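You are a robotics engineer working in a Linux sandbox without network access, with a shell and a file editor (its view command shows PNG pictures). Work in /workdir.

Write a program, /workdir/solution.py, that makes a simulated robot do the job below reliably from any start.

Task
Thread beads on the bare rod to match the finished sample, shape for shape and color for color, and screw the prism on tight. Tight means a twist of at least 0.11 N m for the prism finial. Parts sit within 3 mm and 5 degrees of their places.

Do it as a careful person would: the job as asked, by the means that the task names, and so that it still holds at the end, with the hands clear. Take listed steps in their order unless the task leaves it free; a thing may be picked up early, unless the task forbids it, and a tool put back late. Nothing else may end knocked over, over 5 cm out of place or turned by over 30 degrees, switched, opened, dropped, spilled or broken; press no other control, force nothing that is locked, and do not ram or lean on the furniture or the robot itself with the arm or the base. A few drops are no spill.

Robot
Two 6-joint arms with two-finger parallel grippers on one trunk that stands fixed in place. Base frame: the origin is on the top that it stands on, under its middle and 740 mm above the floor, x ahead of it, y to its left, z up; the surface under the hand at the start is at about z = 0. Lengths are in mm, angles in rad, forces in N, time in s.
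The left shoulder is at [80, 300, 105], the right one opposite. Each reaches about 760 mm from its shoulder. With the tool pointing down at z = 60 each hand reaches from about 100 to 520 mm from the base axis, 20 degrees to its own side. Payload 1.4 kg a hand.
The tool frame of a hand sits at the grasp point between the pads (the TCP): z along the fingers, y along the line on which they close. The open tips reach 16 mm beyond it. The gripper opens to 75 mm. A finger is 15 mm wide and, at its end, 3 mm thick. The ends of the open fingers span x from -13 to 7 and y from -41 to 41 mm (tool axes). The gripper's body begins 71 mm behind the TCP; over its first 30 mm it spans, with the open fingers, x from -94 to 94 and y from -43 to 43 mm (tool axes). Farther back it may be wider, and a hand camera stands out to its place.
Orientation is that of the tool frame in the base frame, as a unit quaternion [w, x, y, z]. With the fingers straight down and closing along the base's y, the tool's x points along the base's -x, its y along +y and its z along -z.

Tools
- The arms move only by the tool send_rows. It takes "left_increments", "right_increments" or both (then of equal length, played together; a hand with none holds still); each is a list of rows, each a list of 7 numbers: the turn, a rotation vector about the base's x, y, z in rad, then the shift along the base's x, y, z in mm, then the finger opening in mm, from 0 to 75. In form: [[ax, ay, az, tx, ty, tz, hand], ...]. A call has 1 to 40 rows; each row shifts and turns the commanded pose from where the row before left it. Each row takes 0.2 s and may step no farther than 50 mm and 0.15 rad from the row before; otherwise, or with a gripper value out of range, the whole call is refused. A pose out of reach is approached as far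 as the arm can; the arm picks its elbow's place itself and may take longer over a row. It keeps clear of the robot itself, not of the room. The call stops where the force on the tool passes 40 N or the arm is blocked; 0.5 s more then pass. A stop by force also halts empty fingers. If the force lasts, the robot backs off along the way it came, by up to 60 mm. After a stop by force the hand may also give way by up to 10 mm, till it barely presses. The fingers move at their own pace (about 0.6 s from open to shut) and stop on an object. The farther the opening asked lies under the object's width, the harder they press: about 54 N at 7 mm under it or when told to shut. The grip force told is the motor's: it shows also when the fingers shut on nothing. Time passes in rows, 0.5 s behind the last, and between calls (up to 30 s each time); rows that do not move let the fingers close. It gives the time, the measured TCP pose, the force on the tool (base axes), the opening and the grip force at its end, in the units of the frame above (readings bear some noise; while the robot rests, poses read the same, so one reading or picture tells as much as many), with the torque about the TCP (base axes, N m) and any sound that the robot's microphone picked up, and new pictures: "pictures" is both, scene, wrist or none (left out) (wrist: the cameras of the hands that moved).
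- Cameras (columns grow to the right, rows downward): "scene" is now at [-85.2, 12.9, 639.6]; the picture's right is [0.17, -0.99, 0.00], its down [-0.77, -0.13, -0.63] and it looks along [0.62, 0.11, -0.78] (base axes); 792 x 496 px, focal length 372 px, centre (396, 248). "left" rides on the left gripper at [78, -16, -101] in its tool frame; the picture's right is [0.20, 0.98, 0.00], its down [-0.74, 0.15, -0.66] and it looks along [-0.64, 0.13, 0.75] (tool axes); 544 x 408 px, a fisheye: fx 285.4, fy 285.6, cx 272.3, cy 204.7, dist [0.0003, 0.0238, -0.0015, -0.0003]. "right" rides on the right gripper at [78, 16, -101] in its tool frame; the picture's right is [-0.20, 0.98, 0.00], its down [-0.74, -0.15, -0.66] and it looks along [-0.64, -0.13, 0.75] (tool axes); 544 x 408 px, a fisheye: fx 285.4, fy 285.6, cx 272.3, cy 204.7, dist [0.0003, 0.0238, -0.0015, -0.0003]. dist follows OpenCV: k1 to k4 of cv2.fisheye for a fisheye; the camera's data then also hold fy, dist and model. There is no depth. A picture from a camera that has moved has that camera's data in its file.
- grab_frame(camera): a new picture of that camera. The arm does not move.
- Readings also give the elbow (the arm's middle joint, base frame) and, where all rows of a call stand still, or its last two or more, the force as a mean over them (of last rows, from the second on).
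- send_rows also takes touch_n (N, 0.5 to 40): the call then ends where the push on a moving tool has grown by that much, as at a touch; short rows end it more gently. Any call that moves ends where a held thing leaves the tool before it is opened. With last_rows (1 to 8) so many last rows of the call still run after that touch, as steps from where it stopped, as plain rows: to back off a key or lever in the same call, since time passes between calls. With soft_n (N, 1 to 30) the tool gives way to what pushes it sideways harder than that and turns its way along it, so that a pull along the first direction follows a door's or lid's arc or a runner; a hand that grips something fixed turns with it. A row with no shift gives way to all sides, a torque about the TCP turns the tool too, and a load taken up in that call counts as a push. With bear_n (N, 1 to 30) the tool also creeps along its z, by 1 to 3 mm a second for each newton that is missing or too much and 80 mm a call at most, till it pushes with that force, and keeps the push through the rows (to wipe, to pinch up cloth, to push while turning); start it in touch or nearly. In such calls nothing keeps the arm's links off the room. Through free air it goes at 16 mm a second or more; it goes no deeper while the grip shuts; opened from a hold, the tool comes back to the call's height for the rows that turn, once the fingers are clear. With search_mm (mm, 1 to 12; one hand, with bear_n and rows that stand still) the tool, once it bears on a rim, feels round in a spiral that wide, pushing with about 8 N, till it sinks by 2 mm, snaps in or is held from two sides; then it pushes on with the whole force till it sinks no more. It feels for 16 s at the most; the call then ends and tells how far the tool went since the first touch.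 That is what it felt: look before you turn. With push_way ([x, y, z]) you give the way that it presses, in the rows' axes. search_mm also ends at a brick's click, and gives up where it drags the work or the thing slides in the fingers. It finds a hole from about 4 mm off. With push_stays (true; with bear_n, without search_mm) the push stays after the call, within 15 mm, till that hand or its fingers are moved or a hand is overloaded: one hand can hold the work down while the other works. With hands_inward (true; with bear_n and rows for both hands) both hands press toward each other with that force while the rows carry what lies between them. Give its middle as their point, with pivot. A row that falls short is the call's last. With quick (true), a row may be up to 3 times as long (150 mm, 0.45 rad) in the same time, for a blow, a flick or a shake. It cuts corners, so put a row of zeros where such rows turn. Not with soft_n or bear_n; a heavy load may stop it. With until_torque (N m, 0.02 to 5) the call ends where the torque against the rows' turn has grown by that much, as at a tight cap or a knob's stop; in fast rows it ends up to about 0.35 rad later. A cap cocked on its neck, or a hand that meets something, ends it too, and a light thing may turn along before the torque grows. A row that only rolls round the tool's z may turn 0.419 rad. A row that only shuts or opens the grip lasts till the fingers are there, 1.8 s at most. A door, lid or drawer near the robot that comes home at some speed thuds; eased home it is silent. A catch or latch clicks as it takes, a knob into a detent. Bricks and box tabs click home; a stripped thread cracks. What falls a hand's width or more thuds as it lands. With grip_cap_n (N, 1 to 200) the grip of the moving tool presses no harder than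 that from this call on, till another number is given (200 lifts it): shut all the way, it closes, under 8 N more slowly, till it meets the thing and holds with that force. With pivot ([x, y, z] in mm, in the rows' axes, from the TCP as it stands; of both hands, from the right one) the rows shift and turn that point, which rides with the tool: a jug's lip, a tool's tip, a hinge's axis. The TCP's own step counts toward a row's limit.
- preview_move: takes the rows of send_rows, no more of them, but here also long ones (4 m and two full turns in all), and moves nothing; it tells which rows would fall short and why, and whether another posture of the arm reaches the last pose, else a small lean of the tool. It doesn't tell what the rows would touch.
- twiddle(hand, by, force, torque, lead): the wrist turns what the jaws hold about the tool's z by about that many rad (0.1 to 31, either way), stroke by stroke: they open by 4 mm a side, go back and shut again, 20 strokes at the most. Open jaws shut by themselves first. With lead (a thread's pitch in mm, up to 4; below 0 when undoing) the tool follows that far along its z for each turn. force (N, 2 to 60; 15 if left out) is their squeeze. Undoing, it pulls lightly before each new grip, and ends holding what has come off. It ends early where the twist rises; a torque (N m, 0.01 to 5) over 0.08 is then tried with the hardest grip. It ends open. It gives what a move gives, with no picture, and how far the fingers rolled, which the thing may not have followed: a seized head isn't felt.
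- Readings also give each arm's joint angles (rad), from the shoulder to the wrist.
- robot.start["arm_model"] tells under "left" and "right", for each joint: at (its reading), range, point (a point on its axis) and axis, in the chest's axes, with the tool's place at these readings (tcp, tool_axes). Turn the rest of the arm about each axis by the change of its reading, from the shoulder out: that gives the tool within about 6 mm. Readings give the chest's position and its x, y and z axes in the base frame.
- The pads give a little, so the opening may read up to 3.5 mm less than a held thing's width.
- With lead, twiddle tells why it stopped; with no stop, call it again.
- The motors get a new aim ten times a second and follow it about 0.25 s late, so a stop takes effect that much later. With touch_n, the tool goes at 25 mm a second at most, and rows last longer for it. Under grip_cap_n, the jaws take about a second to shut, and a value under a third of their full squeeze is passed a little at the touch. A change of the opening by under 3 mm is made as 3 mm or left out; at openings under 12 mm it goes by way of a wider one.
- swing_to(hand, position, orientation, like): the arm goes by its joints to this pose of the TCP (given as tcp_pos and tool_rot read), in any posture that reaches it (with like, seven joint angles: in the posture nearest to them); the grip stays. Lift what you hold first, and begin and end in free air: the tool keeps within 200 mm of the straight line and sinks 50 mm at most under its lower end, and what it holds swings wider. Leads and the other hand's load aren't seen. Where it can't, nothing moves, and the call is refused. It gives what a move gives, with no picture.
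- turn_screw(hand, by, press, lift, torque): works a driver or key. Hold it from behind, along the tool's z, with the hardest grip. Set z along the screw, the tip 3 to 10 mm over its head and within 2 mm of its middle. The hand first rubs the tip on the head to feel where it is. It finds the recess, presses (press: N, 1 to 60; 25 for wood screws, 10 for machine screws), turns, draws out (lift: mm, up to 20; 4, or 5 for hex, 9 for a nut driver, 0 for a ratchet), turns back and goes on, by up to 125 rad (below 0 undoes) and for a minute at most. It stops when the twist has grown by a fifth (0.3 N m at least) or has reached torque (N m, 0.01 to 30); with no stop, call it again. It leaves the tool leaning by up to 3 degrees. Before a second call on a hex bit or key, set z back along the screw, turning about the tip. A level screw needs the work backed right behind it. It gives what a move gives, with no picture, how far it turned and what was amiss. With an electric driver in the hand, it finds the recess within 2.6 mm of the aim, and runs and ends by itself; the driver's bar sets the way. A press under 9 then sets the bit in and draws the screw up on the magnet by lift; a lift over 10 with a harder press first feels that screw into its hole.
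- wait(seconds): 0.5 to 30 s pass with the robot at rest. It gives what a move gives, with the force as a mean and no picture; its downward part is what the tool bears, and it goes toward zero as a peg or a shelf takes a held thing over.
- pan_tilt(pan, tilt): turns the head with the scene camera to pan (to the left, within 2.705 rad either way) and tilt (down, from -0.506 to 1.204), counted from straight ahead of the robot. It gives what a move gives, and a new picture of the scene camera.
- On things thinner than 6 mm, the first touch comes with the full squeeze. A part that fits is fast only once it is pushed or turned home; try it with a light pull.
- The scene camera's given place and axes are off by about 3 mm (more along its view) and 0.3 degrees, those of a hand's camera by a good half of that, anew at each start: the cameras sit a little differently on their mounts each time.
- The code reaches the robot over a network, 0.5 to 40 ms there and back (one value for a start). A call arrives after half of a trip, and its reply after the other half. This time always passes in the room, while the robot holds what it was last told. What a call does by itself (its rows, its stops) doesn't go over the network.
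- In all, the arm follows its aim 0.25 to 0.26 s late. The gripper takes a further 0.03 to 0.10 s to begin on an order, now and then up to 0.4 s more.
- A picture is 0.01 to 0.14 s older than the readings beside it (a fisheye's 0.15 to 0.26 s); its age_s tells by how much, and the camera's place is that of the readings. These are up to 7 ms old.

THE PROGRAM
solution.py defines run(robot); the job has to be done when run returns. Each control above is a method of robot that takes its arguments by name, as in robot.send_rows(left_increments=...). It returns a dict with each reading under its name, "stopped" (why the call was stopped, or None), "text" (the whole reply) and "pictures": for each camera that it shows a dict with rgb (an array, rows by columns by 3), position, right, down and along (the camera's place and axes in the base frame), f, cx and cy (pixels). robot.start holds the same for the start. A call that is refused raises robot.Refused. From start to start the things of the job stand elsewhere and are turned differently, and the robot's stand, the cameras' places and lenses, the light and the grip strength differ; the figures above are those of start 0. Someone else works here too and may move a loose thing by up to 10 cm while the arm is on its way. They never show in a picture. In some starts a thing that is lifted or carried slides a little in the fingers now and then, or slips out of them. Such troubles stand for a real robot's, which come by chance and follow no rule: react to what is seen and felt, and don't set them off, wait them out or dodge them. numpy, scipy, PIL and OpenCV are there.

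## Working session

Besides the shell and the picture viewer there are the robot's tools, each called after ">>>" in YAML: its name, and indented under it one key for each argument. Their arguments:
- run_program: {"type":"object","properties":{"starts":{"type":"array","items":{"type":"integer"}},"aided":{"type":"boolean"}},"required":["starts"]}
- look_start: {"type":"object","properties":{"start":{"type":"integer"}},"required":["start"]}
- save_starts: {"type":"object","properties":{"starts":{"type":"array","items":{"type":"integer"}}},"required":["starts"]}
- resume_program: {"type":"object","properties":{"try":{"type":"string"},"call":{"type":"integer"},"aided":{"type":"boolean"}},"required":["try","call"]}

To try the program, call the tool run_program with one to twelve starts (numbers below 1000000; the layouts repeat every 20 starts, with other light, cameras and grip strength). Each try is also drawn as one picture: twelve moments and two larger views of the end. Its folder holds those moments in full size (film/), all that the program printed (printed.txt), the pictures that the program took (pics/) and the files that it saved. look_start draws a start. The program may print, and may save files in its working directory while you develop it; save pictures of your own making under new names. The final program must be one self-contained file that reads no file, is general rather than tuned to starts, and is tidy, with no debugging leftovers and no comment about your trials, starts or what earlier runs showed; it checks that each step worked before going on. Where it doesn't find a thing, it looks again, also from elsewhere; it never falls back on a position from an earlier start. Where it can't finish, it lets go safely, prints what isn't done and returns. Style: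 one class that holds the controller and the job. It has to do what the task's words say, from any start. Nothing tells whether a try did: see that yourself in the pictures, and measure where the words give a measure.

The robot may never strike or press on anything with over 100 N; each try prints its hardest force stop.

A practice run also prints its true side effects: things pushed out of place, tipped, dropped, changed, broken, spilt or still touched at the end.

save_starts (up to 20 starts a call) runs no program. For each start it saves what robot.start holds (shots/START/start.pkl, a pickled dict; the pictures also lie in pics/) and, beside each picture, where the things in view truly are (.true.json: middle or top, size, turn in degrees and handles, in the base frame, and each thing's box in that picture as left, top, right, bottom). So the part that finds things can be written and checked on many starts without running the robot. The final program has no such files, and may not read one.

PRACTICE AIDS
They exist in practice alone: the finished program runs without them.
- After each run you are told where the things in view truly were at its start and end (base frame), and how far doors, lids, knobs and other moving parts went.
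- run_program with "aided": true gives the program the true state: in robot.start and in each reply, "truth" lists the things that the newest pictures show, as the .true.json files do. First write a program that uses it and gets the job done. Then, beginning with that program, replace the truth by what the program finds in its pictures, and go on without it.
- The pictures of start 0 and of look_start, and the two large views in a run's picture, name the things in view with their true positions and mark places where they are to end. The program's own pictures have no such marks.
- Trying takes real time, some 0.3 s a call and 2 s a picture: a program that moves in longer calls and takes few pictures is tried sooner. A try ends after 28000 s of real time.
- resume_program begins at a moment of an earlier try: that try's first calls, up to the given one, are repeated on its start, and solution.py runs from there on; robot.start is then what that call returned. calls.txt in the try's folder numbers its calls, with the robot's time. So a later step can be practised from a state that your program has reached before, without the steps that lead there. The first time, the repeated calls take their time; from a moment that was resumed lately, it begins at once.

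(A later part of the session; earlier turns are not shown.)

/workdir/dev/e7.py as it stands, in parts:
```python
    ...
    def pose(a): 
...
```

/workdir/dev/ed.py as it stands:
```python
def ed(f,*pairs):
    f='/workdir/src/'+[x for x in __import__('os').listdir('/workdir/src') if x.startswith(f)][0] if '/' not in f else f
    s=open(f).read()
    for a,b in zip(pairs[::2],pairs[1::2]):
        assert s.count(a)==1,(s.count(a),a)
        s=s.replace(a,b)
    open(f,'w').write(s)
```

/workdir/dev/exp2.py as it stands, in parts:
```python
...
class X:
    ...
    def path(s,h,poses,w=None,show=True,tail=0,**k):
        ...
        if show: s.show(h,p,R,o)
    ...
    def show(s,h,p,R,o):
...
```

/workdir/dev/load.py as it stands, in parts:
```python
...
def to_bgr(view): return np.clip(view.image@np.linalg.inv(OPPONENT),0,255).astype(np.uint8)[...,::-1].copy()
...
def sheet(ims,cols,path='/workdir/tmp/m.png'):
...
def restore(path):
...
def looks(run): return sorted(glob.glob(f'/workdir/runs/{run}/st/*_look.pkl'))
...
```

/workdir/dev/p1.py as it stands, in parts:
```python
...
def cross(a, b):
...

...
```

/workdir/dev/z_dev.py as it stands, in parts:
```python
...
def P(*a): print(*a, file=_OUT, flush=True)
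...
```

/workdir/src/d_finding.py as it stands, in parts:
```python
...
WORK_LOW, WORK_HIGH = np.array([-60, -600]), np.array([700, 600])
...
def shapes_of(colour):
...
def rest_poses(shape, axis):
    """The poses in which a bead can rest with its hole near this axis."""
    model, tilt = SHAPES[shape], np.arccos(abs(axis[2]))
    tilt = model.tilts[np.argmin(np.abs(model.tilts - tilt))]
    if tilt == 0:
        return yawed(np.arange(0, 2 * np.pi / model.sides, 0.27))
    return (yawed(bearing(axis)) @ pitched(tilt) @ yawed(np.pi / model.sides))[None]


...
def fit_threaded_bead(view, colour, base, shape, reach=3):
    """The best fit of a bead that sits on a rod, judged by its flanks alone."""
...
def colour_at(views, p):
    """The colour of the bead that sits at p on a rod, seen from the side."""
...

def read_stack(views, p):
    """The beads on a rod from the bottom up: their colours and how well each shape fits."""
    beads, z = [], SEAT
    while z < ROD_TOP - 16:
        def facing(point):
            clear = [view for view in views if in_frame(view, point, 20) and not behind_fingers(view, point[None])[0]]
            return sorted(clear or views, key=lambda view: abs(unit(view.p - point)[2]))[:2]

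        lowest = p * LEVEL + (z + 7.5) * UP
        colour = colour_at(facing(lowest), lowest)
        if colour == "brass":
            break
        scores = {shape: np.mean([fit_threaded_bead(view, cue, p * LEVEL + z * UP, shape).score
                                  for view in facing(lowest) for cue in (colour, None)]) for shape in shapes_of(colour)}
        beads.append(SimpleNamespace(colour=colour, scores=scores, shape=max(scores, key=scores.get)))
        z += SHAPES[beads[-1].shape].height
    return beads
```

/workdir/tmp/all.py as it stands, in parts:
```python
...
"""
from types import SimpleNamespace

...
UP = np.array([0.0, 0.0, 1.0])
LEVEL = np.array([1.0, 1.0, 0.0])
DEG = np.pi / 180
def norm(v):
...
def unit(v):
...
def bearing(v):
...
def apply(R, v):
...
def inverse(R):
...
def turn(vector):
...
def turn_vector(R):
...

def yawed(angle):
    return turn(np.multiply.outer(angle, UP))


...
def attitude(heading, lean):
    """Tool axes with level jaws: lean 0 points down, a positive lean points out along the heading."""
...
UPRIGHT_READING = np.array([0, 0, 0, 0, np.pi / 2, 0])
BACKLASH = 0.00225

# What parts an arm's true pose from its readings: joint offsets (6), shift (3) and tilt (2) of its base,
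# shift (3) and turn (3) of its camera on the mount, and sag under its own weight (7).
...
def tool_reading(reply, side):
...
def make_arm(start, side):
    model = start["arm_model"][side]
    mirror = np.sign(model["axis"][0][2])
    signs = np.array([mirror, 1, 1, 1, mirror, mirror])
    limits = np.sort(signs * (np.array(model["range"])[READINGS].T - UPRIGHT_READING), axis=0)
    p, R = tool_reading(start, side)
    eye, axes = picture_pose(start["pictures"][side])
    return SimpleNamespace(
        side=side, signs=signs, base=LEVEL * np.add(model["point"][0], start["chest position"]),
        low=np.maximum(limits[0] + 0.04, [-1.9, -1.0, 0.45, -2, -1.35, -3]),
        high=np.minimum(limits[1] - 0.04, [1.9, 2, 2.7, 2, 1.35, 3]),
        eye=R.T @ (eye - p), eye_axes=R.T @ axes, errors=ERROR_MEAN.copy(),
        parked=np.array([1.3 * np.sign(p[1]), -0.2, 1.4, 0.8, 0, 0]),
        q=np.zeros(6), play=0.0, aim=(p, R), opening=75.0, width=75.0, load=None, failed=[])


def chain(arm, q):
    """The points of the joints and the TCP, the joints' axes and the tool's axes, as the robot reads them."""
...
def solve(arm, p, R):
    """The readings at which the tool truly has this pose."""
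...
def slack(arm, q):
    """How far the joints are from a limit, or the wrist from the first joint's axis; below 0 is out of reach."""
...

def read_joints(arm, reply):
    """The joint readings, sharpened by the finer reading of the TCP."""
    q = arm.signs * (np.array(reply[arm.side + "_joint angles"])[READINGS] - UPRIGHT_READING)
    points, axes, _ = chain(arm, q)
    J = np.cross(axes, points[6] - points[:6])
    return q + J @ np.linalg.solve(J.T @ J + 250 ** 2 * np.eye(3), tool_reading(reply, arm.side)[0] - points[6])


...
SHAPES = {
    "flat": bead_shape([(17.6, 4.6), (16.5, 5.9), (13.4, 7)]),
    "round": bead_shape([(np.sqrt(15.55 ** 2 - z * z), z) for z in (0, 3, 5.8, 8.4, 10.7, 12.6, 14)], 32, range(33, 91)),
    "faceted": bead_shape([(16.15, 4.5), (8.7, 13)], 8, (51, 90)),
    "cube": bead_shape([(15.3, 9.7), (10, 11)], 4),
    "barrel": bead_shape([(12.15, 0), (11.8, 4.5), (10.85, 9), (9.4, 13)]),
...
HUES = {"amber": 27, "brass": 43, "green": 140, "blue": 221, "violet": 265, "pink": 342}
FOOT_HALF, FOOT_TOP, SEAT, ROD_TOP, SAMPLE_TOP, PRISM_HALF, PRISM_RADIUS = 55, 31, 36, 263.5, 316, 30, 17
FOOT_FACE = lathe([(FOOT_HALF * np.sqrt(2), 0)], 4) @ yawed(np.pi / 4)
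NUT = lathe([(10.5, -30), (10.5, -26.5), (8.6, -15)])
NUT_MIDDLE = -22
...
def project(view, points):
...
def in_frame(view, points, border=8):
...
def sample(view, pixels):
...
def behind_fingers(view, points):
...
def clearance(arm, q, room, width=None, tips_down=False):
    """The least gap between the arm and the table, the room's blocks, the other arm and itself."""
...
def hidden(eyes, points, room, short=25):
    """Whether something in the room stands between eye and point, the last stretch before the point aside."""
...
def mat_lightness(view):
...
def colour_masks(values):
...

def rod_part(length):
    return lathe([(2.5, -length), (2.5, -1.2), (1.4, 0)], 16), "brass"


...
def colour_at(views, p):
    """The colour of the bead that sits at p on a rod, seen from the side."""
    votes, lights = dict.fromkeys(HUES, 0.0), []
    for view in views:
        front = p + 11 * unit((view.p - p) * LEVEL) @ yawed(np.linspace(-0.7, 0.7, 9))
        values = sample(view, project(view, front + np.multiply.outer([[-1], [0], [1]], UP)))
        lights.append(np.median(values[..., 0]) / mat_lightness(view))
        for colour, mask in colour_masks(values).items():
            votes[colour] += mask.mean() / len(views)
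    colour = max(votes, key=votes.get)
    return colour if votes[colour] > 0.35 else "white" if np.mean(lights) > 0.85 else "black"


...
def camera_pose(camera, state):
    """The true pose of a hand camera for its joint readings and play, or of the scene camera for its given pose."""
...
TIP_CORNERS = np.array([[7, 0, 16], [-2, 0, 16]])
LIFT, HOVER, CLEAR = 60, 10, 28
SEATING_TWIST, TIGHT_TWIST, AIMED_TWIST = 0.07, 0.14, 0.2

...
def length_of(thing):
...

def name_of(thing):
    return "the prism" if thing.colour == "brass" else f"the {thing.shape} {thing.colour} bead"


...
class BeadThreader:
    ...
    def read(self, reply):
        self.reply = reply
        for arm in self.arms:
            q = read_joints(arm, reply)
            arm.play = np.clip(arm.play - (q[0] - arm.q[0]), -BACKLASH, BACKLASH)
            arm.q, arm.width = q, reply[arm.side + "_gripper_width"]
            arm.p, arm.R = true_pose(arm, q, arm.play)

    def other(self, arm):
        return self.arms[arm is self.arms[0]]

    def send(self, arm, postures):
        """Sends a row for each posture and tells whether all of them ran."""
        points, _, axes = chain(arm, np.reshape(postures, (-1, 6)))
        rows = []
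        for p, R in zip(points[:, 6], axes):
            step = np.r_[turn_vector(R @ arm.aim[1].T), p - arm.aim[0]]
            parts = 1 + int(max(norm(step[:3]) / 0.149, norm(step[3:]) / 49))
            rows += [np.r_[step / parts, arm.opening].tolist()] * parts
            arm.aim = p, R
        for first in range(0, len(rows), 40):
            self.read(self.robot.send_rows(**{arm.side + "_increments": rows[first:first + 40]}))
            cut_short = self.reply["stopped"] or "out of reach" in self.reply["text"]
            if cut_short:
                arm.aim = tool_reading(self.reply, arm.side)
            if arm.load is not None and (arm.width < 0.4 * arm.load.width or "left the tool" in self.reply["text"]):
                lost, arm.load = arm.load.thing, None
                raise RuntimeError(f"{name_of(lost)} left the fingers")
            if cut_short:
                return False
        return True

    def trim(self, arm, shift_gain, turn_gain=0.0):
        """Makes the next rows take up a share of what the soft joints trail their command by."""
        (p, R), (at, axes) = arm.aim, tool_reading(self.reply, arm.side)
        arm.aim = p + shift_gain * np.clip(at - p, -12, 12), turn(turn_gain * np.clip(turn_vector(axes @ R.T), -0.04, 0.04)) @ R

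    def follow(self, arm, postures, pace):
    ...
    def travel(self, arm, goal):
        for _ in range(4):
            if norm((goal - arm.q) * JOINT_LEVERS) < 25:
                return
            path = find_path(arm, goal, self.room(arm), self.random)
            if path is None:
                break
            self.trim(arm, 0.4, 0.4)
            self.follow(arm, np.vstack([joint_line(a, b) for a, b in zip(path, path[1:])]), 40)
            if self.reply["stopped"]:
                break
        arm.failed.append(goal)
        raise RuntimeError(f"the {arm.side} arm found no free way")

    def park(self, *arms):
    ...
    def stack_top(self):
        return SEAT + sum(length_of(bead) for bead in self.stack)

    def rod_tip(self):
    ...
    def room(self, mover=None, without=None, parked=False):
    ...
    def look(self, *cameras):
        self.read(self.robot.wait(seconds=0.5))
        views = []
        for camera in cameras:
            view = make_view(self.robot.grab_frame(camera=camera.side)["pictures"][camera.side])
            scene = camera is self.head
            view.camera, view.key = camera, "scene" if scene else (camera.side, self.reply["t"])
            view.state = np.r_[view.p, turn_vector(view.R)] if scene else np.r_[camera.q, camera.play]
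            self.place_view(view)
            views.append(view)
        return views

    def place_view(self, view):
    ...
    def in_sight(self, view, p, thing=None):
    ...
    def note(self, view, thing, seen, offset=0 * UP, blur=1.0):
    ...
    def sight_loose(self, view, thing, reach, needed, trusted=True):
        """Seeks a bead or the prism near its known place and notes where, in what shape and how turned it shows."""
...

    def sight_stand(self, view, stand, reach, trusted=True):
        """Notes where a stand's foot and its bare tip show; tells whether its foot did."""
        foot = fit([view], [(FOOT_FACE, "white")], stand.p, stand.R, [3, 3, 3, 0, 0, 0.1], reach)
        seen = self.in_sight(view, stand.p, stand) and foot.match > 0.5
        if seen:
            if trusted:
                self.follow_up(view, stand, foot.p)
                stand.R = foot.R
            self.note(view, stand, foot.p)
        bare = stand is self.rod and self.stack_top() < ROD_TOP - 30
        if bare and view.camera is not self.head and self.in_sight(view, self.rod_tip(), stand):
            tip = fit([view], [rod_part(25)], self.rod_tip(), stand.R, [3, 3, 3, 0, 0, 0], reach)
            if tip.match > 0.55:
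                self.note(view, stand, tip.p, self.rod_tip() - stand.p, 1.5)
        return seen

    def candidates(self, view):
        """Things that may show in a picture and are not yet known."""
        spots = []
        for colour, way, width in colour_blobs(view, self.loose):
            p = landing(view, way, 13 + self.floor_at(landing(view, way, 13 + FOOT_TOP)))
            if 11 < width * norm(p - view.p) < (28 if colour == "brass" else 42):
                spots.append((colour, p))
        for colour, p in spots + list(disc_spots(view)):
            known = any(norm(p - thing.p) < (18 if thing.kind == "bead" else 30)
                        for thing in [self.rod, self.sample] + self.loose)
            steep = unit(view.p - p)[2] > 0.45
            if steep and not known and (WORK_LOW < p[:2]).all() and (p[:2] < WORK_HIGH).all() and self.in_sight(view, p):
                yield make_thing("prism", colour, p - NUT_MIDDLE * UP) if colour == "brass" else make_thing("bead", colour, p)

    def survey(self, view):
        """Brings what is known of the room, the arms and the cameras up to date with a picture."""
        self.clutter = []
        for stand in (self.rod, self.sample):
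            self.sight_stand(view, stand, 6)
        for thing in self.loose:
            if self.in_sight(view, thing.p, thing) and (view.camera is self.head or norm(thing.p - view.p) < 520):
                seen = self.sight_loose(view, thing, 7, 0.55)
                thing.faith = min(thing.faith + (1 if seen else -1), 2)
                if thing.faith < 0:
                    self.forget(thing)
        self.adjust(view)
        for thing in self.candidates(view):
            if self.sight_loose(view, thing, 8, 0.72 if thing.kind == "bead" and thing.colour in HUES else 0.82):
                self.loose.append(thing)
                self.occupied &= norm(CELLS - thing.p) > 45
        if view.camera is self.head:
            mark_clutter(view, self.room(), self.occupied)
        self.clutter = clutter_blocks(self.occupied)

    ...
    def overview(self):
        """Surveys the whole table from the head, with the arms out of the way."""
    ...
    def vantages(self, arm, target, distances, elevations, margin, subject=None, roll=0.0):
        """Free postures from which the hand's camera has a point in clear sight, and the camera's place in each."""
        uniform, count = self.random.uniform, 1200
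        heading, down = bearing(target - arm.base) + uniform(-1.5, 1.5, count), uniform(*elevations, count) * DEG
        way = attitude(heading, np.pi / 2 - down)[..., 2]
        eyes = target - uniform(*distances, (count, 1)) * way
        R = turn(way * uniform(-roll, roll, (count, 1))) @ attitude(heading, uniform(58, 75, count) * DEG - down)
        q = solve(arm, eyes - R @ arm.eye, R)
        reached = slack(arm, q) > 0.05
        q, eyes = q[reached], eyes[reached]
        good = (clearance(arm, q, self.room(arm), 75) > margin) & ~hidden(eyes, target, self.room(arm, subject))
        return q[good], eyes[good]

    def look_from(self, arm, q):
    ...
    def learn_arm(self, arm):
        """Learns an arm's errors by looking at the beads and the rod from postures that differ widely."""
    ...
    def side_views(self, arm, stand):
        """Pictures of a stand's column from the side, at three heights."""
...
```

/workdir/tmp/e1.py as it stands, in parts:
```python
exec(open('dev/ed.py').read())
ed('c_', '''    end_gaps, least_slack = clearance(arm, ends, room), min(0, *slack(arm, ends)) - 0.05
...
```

```bash
cd /workdir && cat > tmp/e2.py <<'E'
exec(open('dev/ed.py').read())
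ed('a_','''q=np.zeros(6), play=0.0, aim=(p, R), opening''','''q=np.zeros(6), play=0.0, aim=(p, R), command=(p, R), lead=np.zeros(6), opening''')
ed('b_','''FOOT_HALF, FOOT_TOP, SEAT, ROD_TOP, SAMPLE_TOP, PRISM_HALF, PRISM_RADIUS = 55, 31, 36, 263.5, 316, 30, 17
''','''FOOT_HALF, FOOT_TOP, SEAT, ROD_TOP, SAMPLE_TOP, PRISM_HALF, PRISM_RADIUS = 55, 31, 36, 263.5, 316, 30, 17
BEDDING = 0.2
''')
ed('d_','np.arccos(abs(axis[2]))','np.arctan2(norm(axis[:2]), abs(axis[2]))')
s=open('src/d_finding.py').read(); s=s[:s.index('def read_stack')]+'''def read_stack(views, p):
    """The beads on a finished rod from the bottom up, with how well each shape fits; none if they don't add up."""
    def facing(z):
        point = p * LEVEL + z * UP
        clear = [view for view in views if in_frame(view, point, 20) and not behind_fingers(view, point[None])[0]]
        return sorted(clear or views, key=lambda view: abs(unit(view.p - point)[2]))[:2]

    @lru_cache(maxsize=None)
    def best_from(z):
        if z > top - 10:
            return -2 * abs(z - top), []
        colour = colour_at(facing(z + 7.5), p * LEVEL + (z + 7.5) * UP)
        scores = {shape: np.mean([fit_threaded_bead(view, cue, p * LEVEL + z * UP, shape).score
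                                  for view in facing(z + 12) for cue in (colour, None)]) for shape in shapes_of(colour)}
        options = []
        for shape, score in scores.items():
            if score > max(scores.values()) - 0.08:
                merit, above = best_from(z + SHAPES[shape].height)
                options.append((merit + (score - 0.5) * SHAPES[shape].height,
                                [SimpleNamespace(colour=colour, scores={**scores, shape: max(scores.values())}, shape=shape)] + above))
        return max(options, key=lambda option: option[0])

    nut = fit(facing(ROD_TOP), [(NUT, "brass")], p * LEVEL + (SAMPLE_TOP - PRISM_HALF) * UP, np.eye(3), [3, 3, 3, 0, 0, 0], 8)
    top = nut.p[2] - PRISM_HALF
    beads = best_from(SEAT)[1]
    height = SEAT + sum(SHAPES[bead.shape].height for bead in beads)
    plain = nut.match > 0.25 and abs(height - top) < 6 and min(bead.scores[bead.shape] for bead in beads) > 0.3
    return beads if plain else []


'''
open('src/d_finding.py','w').write(s)
ed('a_','from types import','from functools import lru_cache\nfrom types import')
ed('f_',
'''            step = np.r_[turn_vector(R @ arm.aim[1].T), p - arm.aim[0]]
            parts = 1 + int(max(norm(step[:3]) / 0.149, norm(step[3:]) / 49))
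            rows += [np.r_[step / parts, arm.opening].tolist()] * parts
            arm.aim = p, R
''','''            before, arm.aim, arm.command = arm.command, (p, R), (p + arm.lead[3:], turn(arm.lead[:3]) @ R)
            step = difference(arm.command, before)
            parts = 1 + int(max(norm(step[:3]) / 0.149, norm(step[3:]) / 49))
            rows += [np.r_[step / parts, arm.opening].tolist()] * parts
''',
'''                arm.aim = tool_reading(self.reply, arm.side)
''','''                arm.aim = arm.command = tool_reading(self.reply, arm.side)
''',
'''        (p, R), (at, axes) = arm.aim, tool_reading(self.reply, arm.side)
        arm.aim = p + shift_gain * np.clip(at - p, -12, 12), turn(turn_gain * np.clip(turn_vector(axes @ R.T), -0.04, 0.04)) @ R
''','''        trail = difference(arm.aim, tool_reading(self.reply, arm.side))
        arm.lead = np.clip(arm.lead + np.r_[turn_gain * trail[:3], shift_gain * trail[3:]], -MOST_LEAD, MOST_LEAD)
''',
'''LIFT, HOVER, CLEAR = 60, 10, 28
''','''MOST_LEAD = np.array([0.06, 0.06, 0.06, 9, 9, 12])
LIFT, HOVER, CLEAR = 60, 10, 28
''',
'''            self.trim(arm, 0.4, 0.4)
''','''            arm.lead *= 0.5
            self.trim(arm, 0.3, 0.3)
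''',
'''        return SEAT + sum(length_of(bead) for bead in self.stack)''','''        return SEAT + sum(length_of(piece) - BEDDING for piece in self.stack)''',
'''    def sight_stand(self, view, stand, reach, trusted=True):
        """Notes where a stand's foot and its bare tip show; tells whether its foot did."""
        foot = fit([view], [(FOOT_FACE, "white")], stand.p, stand.R, [3, 3, 3, 0, 0, 0.1], reach)
        seen = self.in_sight(view, stand.p, stand) and foot.match > 0.5
        if seen:
            if trusted:
''','''    def sight_stand(self, view, stand):
        """Notes where a stand's foot and its bare tip show."""
        foot = fit([view], [(FOOT_FACE, "white")], stand.p, stand.R, [3, 3, 3, 0, 0, 0.1], 6)
        if self.in_sight(view, stand.p, stand) and steepness(view, stand.p) > 0.25 and foot.match > 0.5:
            if view.camera is self.head:
''',
'''[3, 3, 3, 0, 0, 0], reach)
            if tip.match > 0.55:
                self.note(view, stand, tip.p, self.rod_tip() - stand.p, 1.5)
        return seen
''','''[3, 3, 3, 0, 0, 0], 6)
            if tip.match > 0.55:
                self.note(view, stand, tip.p, self.rod_tip() - stand.p, 1.5)
''',
'''self.sight_stand(view, stand, 6)''','''self.sight_stand(view, stand)''',
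'''            steep = unit(view.p - p)[2] > 0.45
            if steep and not known and (WORK_LOW < p[:2]).all() and (p[:2] < WORK_HIGH).all() and self.in_sight(view, p):
''','''            inside = (WORK_LOW < p[:2]).all() and (p[:2] < WORK_HIGH).all()
            if inside and not known and steepness(view, p) > 0.45 and self.in_sight(view, p):
''',
'''                seen = self.sight_loose(view, thing, 7, 0.55)
                thing.faith = min(thing.faith + (1 if seen else -1), 2)
''','''                steep = steepness(view, thing.p) > 0.35
                seen = self.sight_loose(view, thing, 7, 0.55, trusted=steep)
                thing.faith = min(thing.faith + steep * (1 if seen else -1), 2)
''',
'''        uniform, count = self.random.uniform, 1200
        heading, down = bearing(target - arm.base) + uniform(-1.5, 1.5, count), uniform(*elevations, count) * DEG
        way = attitude(heading, np.pi / 2 - down)[..., 2]
        eyes = target - uniform(*distances, (count, 1)) * way
        R = turn(way * uniform(-roll, roll, (count, 1))) @ attitude(heading, uniform(58, 75, count) * DEG - down)
        q = solve(arm, eyes - R @ arm.eye, R)
        reached = slack(arm, q) > 0.05
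        q, eyes = q[reached], eyes[reached]
        good = (clearance(arm, q, self.room(arm), 75) > margin) & ~hidden(eyes, target, self.room(arm, subject))
        return q[good], eyes[good]
''','''        uniform = self.random.uniform
        for count, aside in ((1200, 0), (4000, 0.7)):
            heading = bearing(target - arm.base) + (1.5 + aside) * uniform(-1, 1, count)
            down = uniform(*elevations, count) * DEG
            way = attitude(heading, np.pi / 2 - down)[..., 2]
            eyes = target - uniform(*distances, (count, 1)) * way
            R = attitude(heading + uniform(-aside, aside, count), uniform(58 - 25 * aside, 75, count) * DEG - down)
            R = turn(way * uniform(-roll, roll, (count, 1))) @ R
            q, local = solve(arm, eyes - R @ arm.eye, R), apply(inverse(R @ arm.eye_axes), way)
            fine = (slack(arm, q) > 0.05) & (np.abs(local[:, 0]) < 0.68) & (np.abs(local[:, 1] + 0.34) < 0.24)
            q, eyes = q[fine], eyes[fine]
            good = (clearance(arm, q, self.room(arm), 75) > margin) & ~hidden(eyes, target, self.room(arm, subject))
            if good.sum() > 5:
                break
        return q[good], eyes[good]
''',
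'''        views = []
        for arm in self.arms:
            self.learn_arm(arm)
            views += self.side_views(arm, self.sample)
            self.park(arm)
        if not views:
            raise RuntimeError("no hand can look at the sample")
        self.pattern = read_stack(views, self.sample.p)
        print("The sample, from the bottom:", ", ".join(map(name_of, self.pattern)))
''','''        for arm in self.arms:
            self.learn_arm(arm)
            self.overview()
        views = []
        for _ in range(3):
            for arm in self.arms:
                views += self.side_views(arm, self.sample)
                self.park(arm)
            for view in views:
                view.p, view.R = camera_pose(view.camera, view.state)
            self.pattern = views and read_stack(views, self.sample.p)
            if self.pattern:
                print("The sample, from the bottom:", ", ".join(f"{bead.shape} {bead.colour}" for bead in self.pattern))
                return
        raise RuntimeError("the sample could not be read")
''',
'''def name_of(thing):''','''def steepness(view, p):
    return unit(view.p - p)[2]


def name_of(thing):''')
ed('a_','''def yawed(angle):''','''def difference(pose, start):
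    """The turn and the shift that lead from one pose (p, R) to another."""
    return np.r_[turn_vector(pose[1] @ start[1].T), pose[0] - start[0]]


def yawed(angle):''',
'''BACKLASH = 0.00225
''','''BACKLASH = 0.00225
STIFFNESS = np.array([80e3, 80e3, 80e3, 10e3, 10e3, 10e3])
''',
'''def read_joints(arm, reply):''','''def pressing(arm, q, force):
    """The command at which the soft joints, held at q, press on something with this force."""
    points, axes, _ = chain(arm, q)
    return q + np.cross(axes, points[6] - points[:6]) @ force / STIFFNESS


def read_joints(arm, reply):''')
E
python3 tmp/e2.py; cat > tmp/s3.py <<'E'
exec(open('dev/load.py').read())
_fit=fit
def fit(views,parts,*a,**k):
    r=_fit(views,parts,*a,**k)
    if parts[0][0] is NUT: print('nut %.2f %.1f'%(r.match,r.p[2]-30),end=' ')
    return r
for run in sys.argv[1:]:
    run=os.path.basename(run)
    ms=sorted(glob.glob(f'runs/{run}/st/*_mark.pkl'))
    if not ms: continue
    n=int(os.path.basename(ms[0])[:4]); V=[]; P=[]
    for f in looks(run):
        if int(os.path.basename(f)[:4])>n: break
        j,(v,)=restore(f)
        if j.sample is not None and len(j.sample.sights)>3: P.append(j.sample.p)
        if v.camera.side!='scene' and j.sample is not None and v.p[2]<290 and abs(v.R[2,2])<.62 and v.R[2,2]>-.1 and norm((v.p-j.sample.p)[:2])<330: V.append(v)
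    t=time.time(); print(run[4:],len(V),end=' '); B=read_stack(V,P[-1])
    print(' '.join(f"{b.shape[:2]}.{b.colour[:3]}{b.scores[b.shape]*100:.0f}/{np.diff(sorted(list(b.scores.values())+[0])[-2:])[0]*100:.0f}" for b in B),round(time.time()-t))
E
python3 tmp/s3.py runs/018* runs/019* runs/020*
```

```text
start22 6 nut 0.15 255.5  2
start27 6 nut 0.25 256.0 fl.bla67/67 ro.vio67/22 fl.whi33/33 fa.blu72/29 cu.amb69/33 ba.gre62/20 fl.whi32/32 ro.pin73/30 cu.blu72/34 fa.vio68/16 1
start29 6 nut 0.38 257.0 fl.bla72/72 ro.vio76/27 fl.whi44/44 fa.blu76/36 cu.amb79/42 ba.gre85/40 fl.whi54/54 ro.pin78/31 cu.blu84/45 fa.vio71/32 1
start38 6 nut 0.08 255.0  1
start24 6 nut 0.10 255.1  1
start26 6 nut 0.27 255.6 fl.bla68/68 ro.vio75/23 fl.whi41/41 fa.blu77/38 cu.amb80/43 ba.gre83/36 fl.whi52/52 ro.pin79/34 cu.blu79/46 fa.vio74/35 1
start28 6 nut 0.25 255.1  1
start35 6 nut 0.34 256.4 fl.bla69/69 ro.vio77/28 fl.whi53/53 fa.blu71/28 cu.amb79/41 ba.gre85/37 fl.whi56/56 ro.pin78/30 cu.blu76/44 fa.vio70/25 1
start0 6 nut 0.06 253.8  1
start13 6 nut 0.44 258.8 fl.bla68/68 ro.vio73/28 fl.whi46/46 fa.blu77/39 cu.amb54/25 ba.gre43/7 fl.whi34/34 ro.pin77/30 cu.blu78/41 fa.vio64/14 2
start2 6 nut 0.11 255.9  5
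start3 6 nut 0.27 256.1 fl.bla74/74 ro.vio78/31 fl.whi38/38 fa.blu76/30 cu.amb73/38 ba.gre80/29 fl.whi40/40 ro.pin76/30 cu.blu76/43 fa.vio56/3 2
start4 6 nut 0.41 256.2 fl.bla71/71 ro.vio77/30 fl.whi42/42 fa.blu69/32 cu.amb80/44 ba.gre79/32 fl.whi51/51 ro.pin75/29 cu.blu71/35 fa.vio67/19 1
start6 6 nut 0.18 255.8  1
start7 6 nut 0.16 261.7  2
start8 6 nut 0.33 256.3 fl.bla47/47 ro.vio46/13 fl.bla41/41 fa.blu45/7 cu.amb83/41 ba.gre88/39 fl.whi42/42 ro.pin76/26 cu.blu79/45 fa.vio70/28 2
```

```bash
cd /workdir && cat > dev/side.py <<'E'
def side_of(run):
    ms=sorted(glob.glob(f'/workdir/runs/{run}/st/*_mark.pkl'))
    n=int(os.path.basename(ms[0])[:4]); V=[]; P=[]
    for f in looks(run):
        if int(os.path.basename(f)[:4])>n: break
        j,(v,)=restore(f)
        if j.sample is not None and len(j.sample.sights)>3: P.append(j.sample.p)
        if v.camera.side!='scene' and j.sample is not None and v.p[2]<290 and abs(v.R[2,2])<.62 and v.R[2,2]>-.1 and norm((v.p-j.sample.p)[:2])<330: V.append(v)
    return V,P[-1]
E
cat > tmp/s4.py <<'E'
exec(open('dev/load.py').read()); exec(open('dev/side.py').read())
ims=[]
for run in sys.argv[1:]:
    V,p=side_of(run)
    for v in V[:6]:
        ex=unit(np.cross(UP,v.p-p)); x,z=np.meshgrid(np.arange(-36,36,.5),np.arange(320,20,-.5)); P=p*LEVEL+x[...,None]*ex+z[...,None]*UP
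        im=cv2.remap(to_bgr(v),np.float32(project(v,P)),None,cv2.INTER_CUBIC); im[::4,72]=(0,0,255)
        for zz in (36,256): im[(320-zz)*2,::3]=(0,255,255)
        hid=behind_fingers(v,P[:,72]); im[hid,:4]=(0,0,255)
        ims.append(cv2.resize(im,None,fx=.75,fy=.75,interpolation=cv2.INTER_AREA))
sheet(ims,12)
E
python3 tmp/s4.py 020_start8 020_start0 018_start22 020_start13
```

```text
(no output)
```

View /workdir/tmp/m.png

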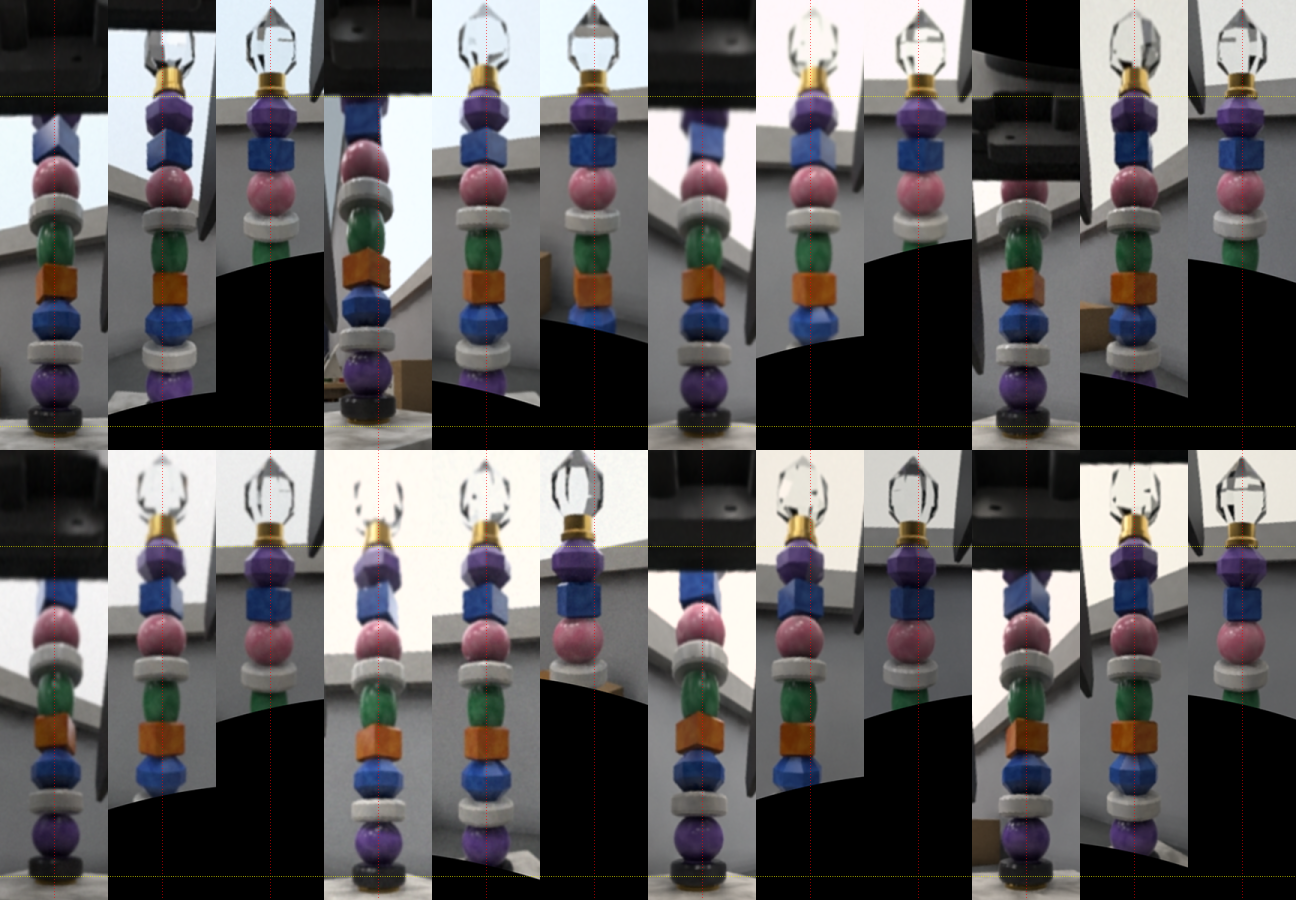

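```bash
cd /workdir && cat > tmp/e3.py <<'E'
exec(open('dev/ed.py').read())
ed('d_','''np.median(values[..., 0]) / mat_lightness(view))''','''np.median(values[..., 0]) / np.median(view.image[:int(view.centre[1]), :, 0]))''',
'''np.mean(lights) > 0.85''','''np.mean(lights) > 0.65''',
'''def read_stack(views, p):''','''def centre_on_column(view, p):
    """Shifts a side view so that the coloured beads of a column at p fall on its axis."""
    across, offsets = unit(np.cross(UP, view.p - p)), np.arange(-35, 35.1, 0.5)
    points = p * LEVEL + np.outer(offsets, across) + np.arange(SEAT, ROD_TOP)[:, None, None] * UP
    masks = colour_masks(sample(view, project(view, points[in_frame(view, points).all(1)])))
    rows = np.vstack([mask for colour, mask in masks.items() if colour != "brass"])
    rows = rows[(rows.sum(1) > 36) & (rows.sum(1) < 72)]
    if len(rows):
        view.p = view.p - np.median(rows @ offsets / rows.sum(1)) * across


def read_stack(views, p):''',
'''    nut = fit(facing(ROD_TOP), [(NUT, "brass")], p * LEVEL + (SAMPLE_TOP - PRISM_HALF) * UP, np.eye(3), [3, 3, 3, 0, 0, 0], 8)
''','''    for view in views:
        centre_on_column(view, p)
    nut = max((fit_nut(view, p * LEVEL + (SAMPLE_TOP - PRISM_HALF) * UP) for view in facing(ROD_TOP)), key=lambda found: found.match)
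''',
'''def rod_part(length):''','''def fit_nut(view, p):
    """The fit of an upright prism whose middle is near p, by its nut."""
    return fit([view], [(NUT, "brass")], p, np.eye(3), [4, 4, 3, 0, 0, 0], 7)


def rod_part(length):''','nut.match > 0.25','nut.match > 0.2','for bead in beads) > 0.3','for bead in beads) > 0.2')
E
python3 tmp/e3.py; python3 tmp/s3.py runs/018* runs/019* runs/020*
```

```text
start22 6 nut 0.47 261.5 nut 0.41 256.9 fl.bla82/82 ro.vio74/20 fl.whi39/39 fa.blu71/15 cu.amb81/53 ba.gre77/25 fl.whi45/45 ro.pin69/28 cu.blu79/38 fl.vio51/0 fl.vio39/13 2
start27 6 nut 0.47 256.6 nut 0.45 257.8 fl.bla69/69 ro.vio68/22 fl.whi40/40 fa.blu72/28 cu.amb78/42 ba.gre79/34 fl.whi46/46 ro.pin73/29 cu.blu73/36 fa.vio67/20 1
start29 6 nut 0.41 256.9 nut 0.46 257.3 fl.bla73/73 ro.vio77/29 fl.whi44/44 fa.blu76/37 cu.amb78/39 ba.gre87/42 fl.whi57/57 ro.pin79/31 cu.blu84/45 fa.vio71/31 1
start38 6 nut 0.43 257.4 nut 0.45 256.3 fl.bla72/72 ro.vio69/16 fl.whi48/48 fa.blu75/37 cu.amb79/41 ba.gre81/32 fl.whi54/54 ro.pin79/34 cu.blu80/44 fa.vio64/24 1
start24 6 nut 0.41 255.9 nut 0.36 257.2 fl.bla66/66 ro.vio67/17 fl.whi49/49 fa.blu71/34 cu.amb82/43 ba.gre85/40 fl.whi49/49 ro.pin80/31 cu.blu78/43 fa.vio64/27 1
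start26 6 nut 0.45 257.1 nut 0.50 256.2 fl.bla69/69 ro.vio76/25 fl.whi41/41 fa.blu77/38 cu.amb80/40 ba.gre83/36 fl.whi53/53 ro.pin79/33 cu.blu80/46 fa.vio73/36 1
start28 6 nut 0.56 256.7 nut 0.49 256.9 fl.bla77/77 ro.vio74/25 fl.whi39/39 fa.blu65/22 cu.amb84/46 ba.gre83/30 fl.whi49/49 ro.pin74/28 cu.blu80/41 fa.vio64/17 1
start35 6 nut 0.46 256.7 nut 0.43 256.1 fl.bla69/69 ro.vio76/27 fl.whi54/54 fa.blu71/28 cu.amb79/42 ba.gre85/37 fl.whi55/55 ro.pin78/30 cu.blu78/46 fa.vio71/22 1
start0 6 nut 0.38 256.3 nut 0.46 256.7 fl.bla72/72 ro.vio72/23 fl.whi44/44 fa.blu68/29 cu.amb81/47 ba.gre85/39 fl.whi50/50 ro.pin75/27 cu.blu74/40 fa.vio63/21 1
start13 6 nut 0.46 257.0 nut 0.44 257.2 fl.bla68/68 ro.vio72/28 fl.whi45/45 fa.blu80/40 cu.amb76/40 ba.gre81/34 fl.whi55/55 ro.pin77/30 cu.blu77/41 fa.vio69/17 1
start2 6 nut 0.34 265.4 nut 0.50 256.9 fl.bla70/70 ro.vio51/5 fl.whi40/40 fa.blu50/11 cu.amb81/47 ba.gre83/33 fl.whi58/58 ro.pin68/24 cu.blu78/38 fa.vio45/3 4
start3 6 nut 0.40 256.7 nut 0.45 257.7 fl.bla73/73 ro.vio79/30 fl.whi35/35 fa.blu77/33 cu.amb73/39 ba.gre80/30 fl.whi37/37 ro.pin76/30 cu.blu76/42 fa.vio55/12 1
start4 6 nut 0.56 256.7 nut 0.50 256.1 fl.bla71/71 ro.vio74/25 fl.whi41/41 fa.blu69/32 cu.amb80/44 ba.gre79/32 fl.whi50/50 ro.pin74/28 cu.blu73/38 fa.vio67/24 1
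start6 6 nut 0.35 257.9 nut 0.45 256.7 fl.bla71/71 ro.vio68/18 fl.whi41/41 fa.blu72/35 cu.amb80/42 ba.gre79/31 fl.whi52/52 ro.pin76/30 cu.blu82/47 fa.vio66/28 1
start7 6 nut 0.41 266.3 nut 0.43 256.6 fl.bla56/56 ro.vio66/14 fl.whi46/46 fa.blu81/37 cu.amb79/37 ba.gre81/36 fl.whi39/39 ro.pin67/19 cu.blu76/39 fa.vio60/28 1
start8 6 nut 0.55 258.4 nut 0.48 256.7 fl.bla53/53 ro.vio46/9 fl.whi33/33 fa.blu63/24 cu.amb83/45 ba.gre88/39 fl.whi41/41 ro.pin76/26 cu.blu79/47 fa.vio70/29 1
```

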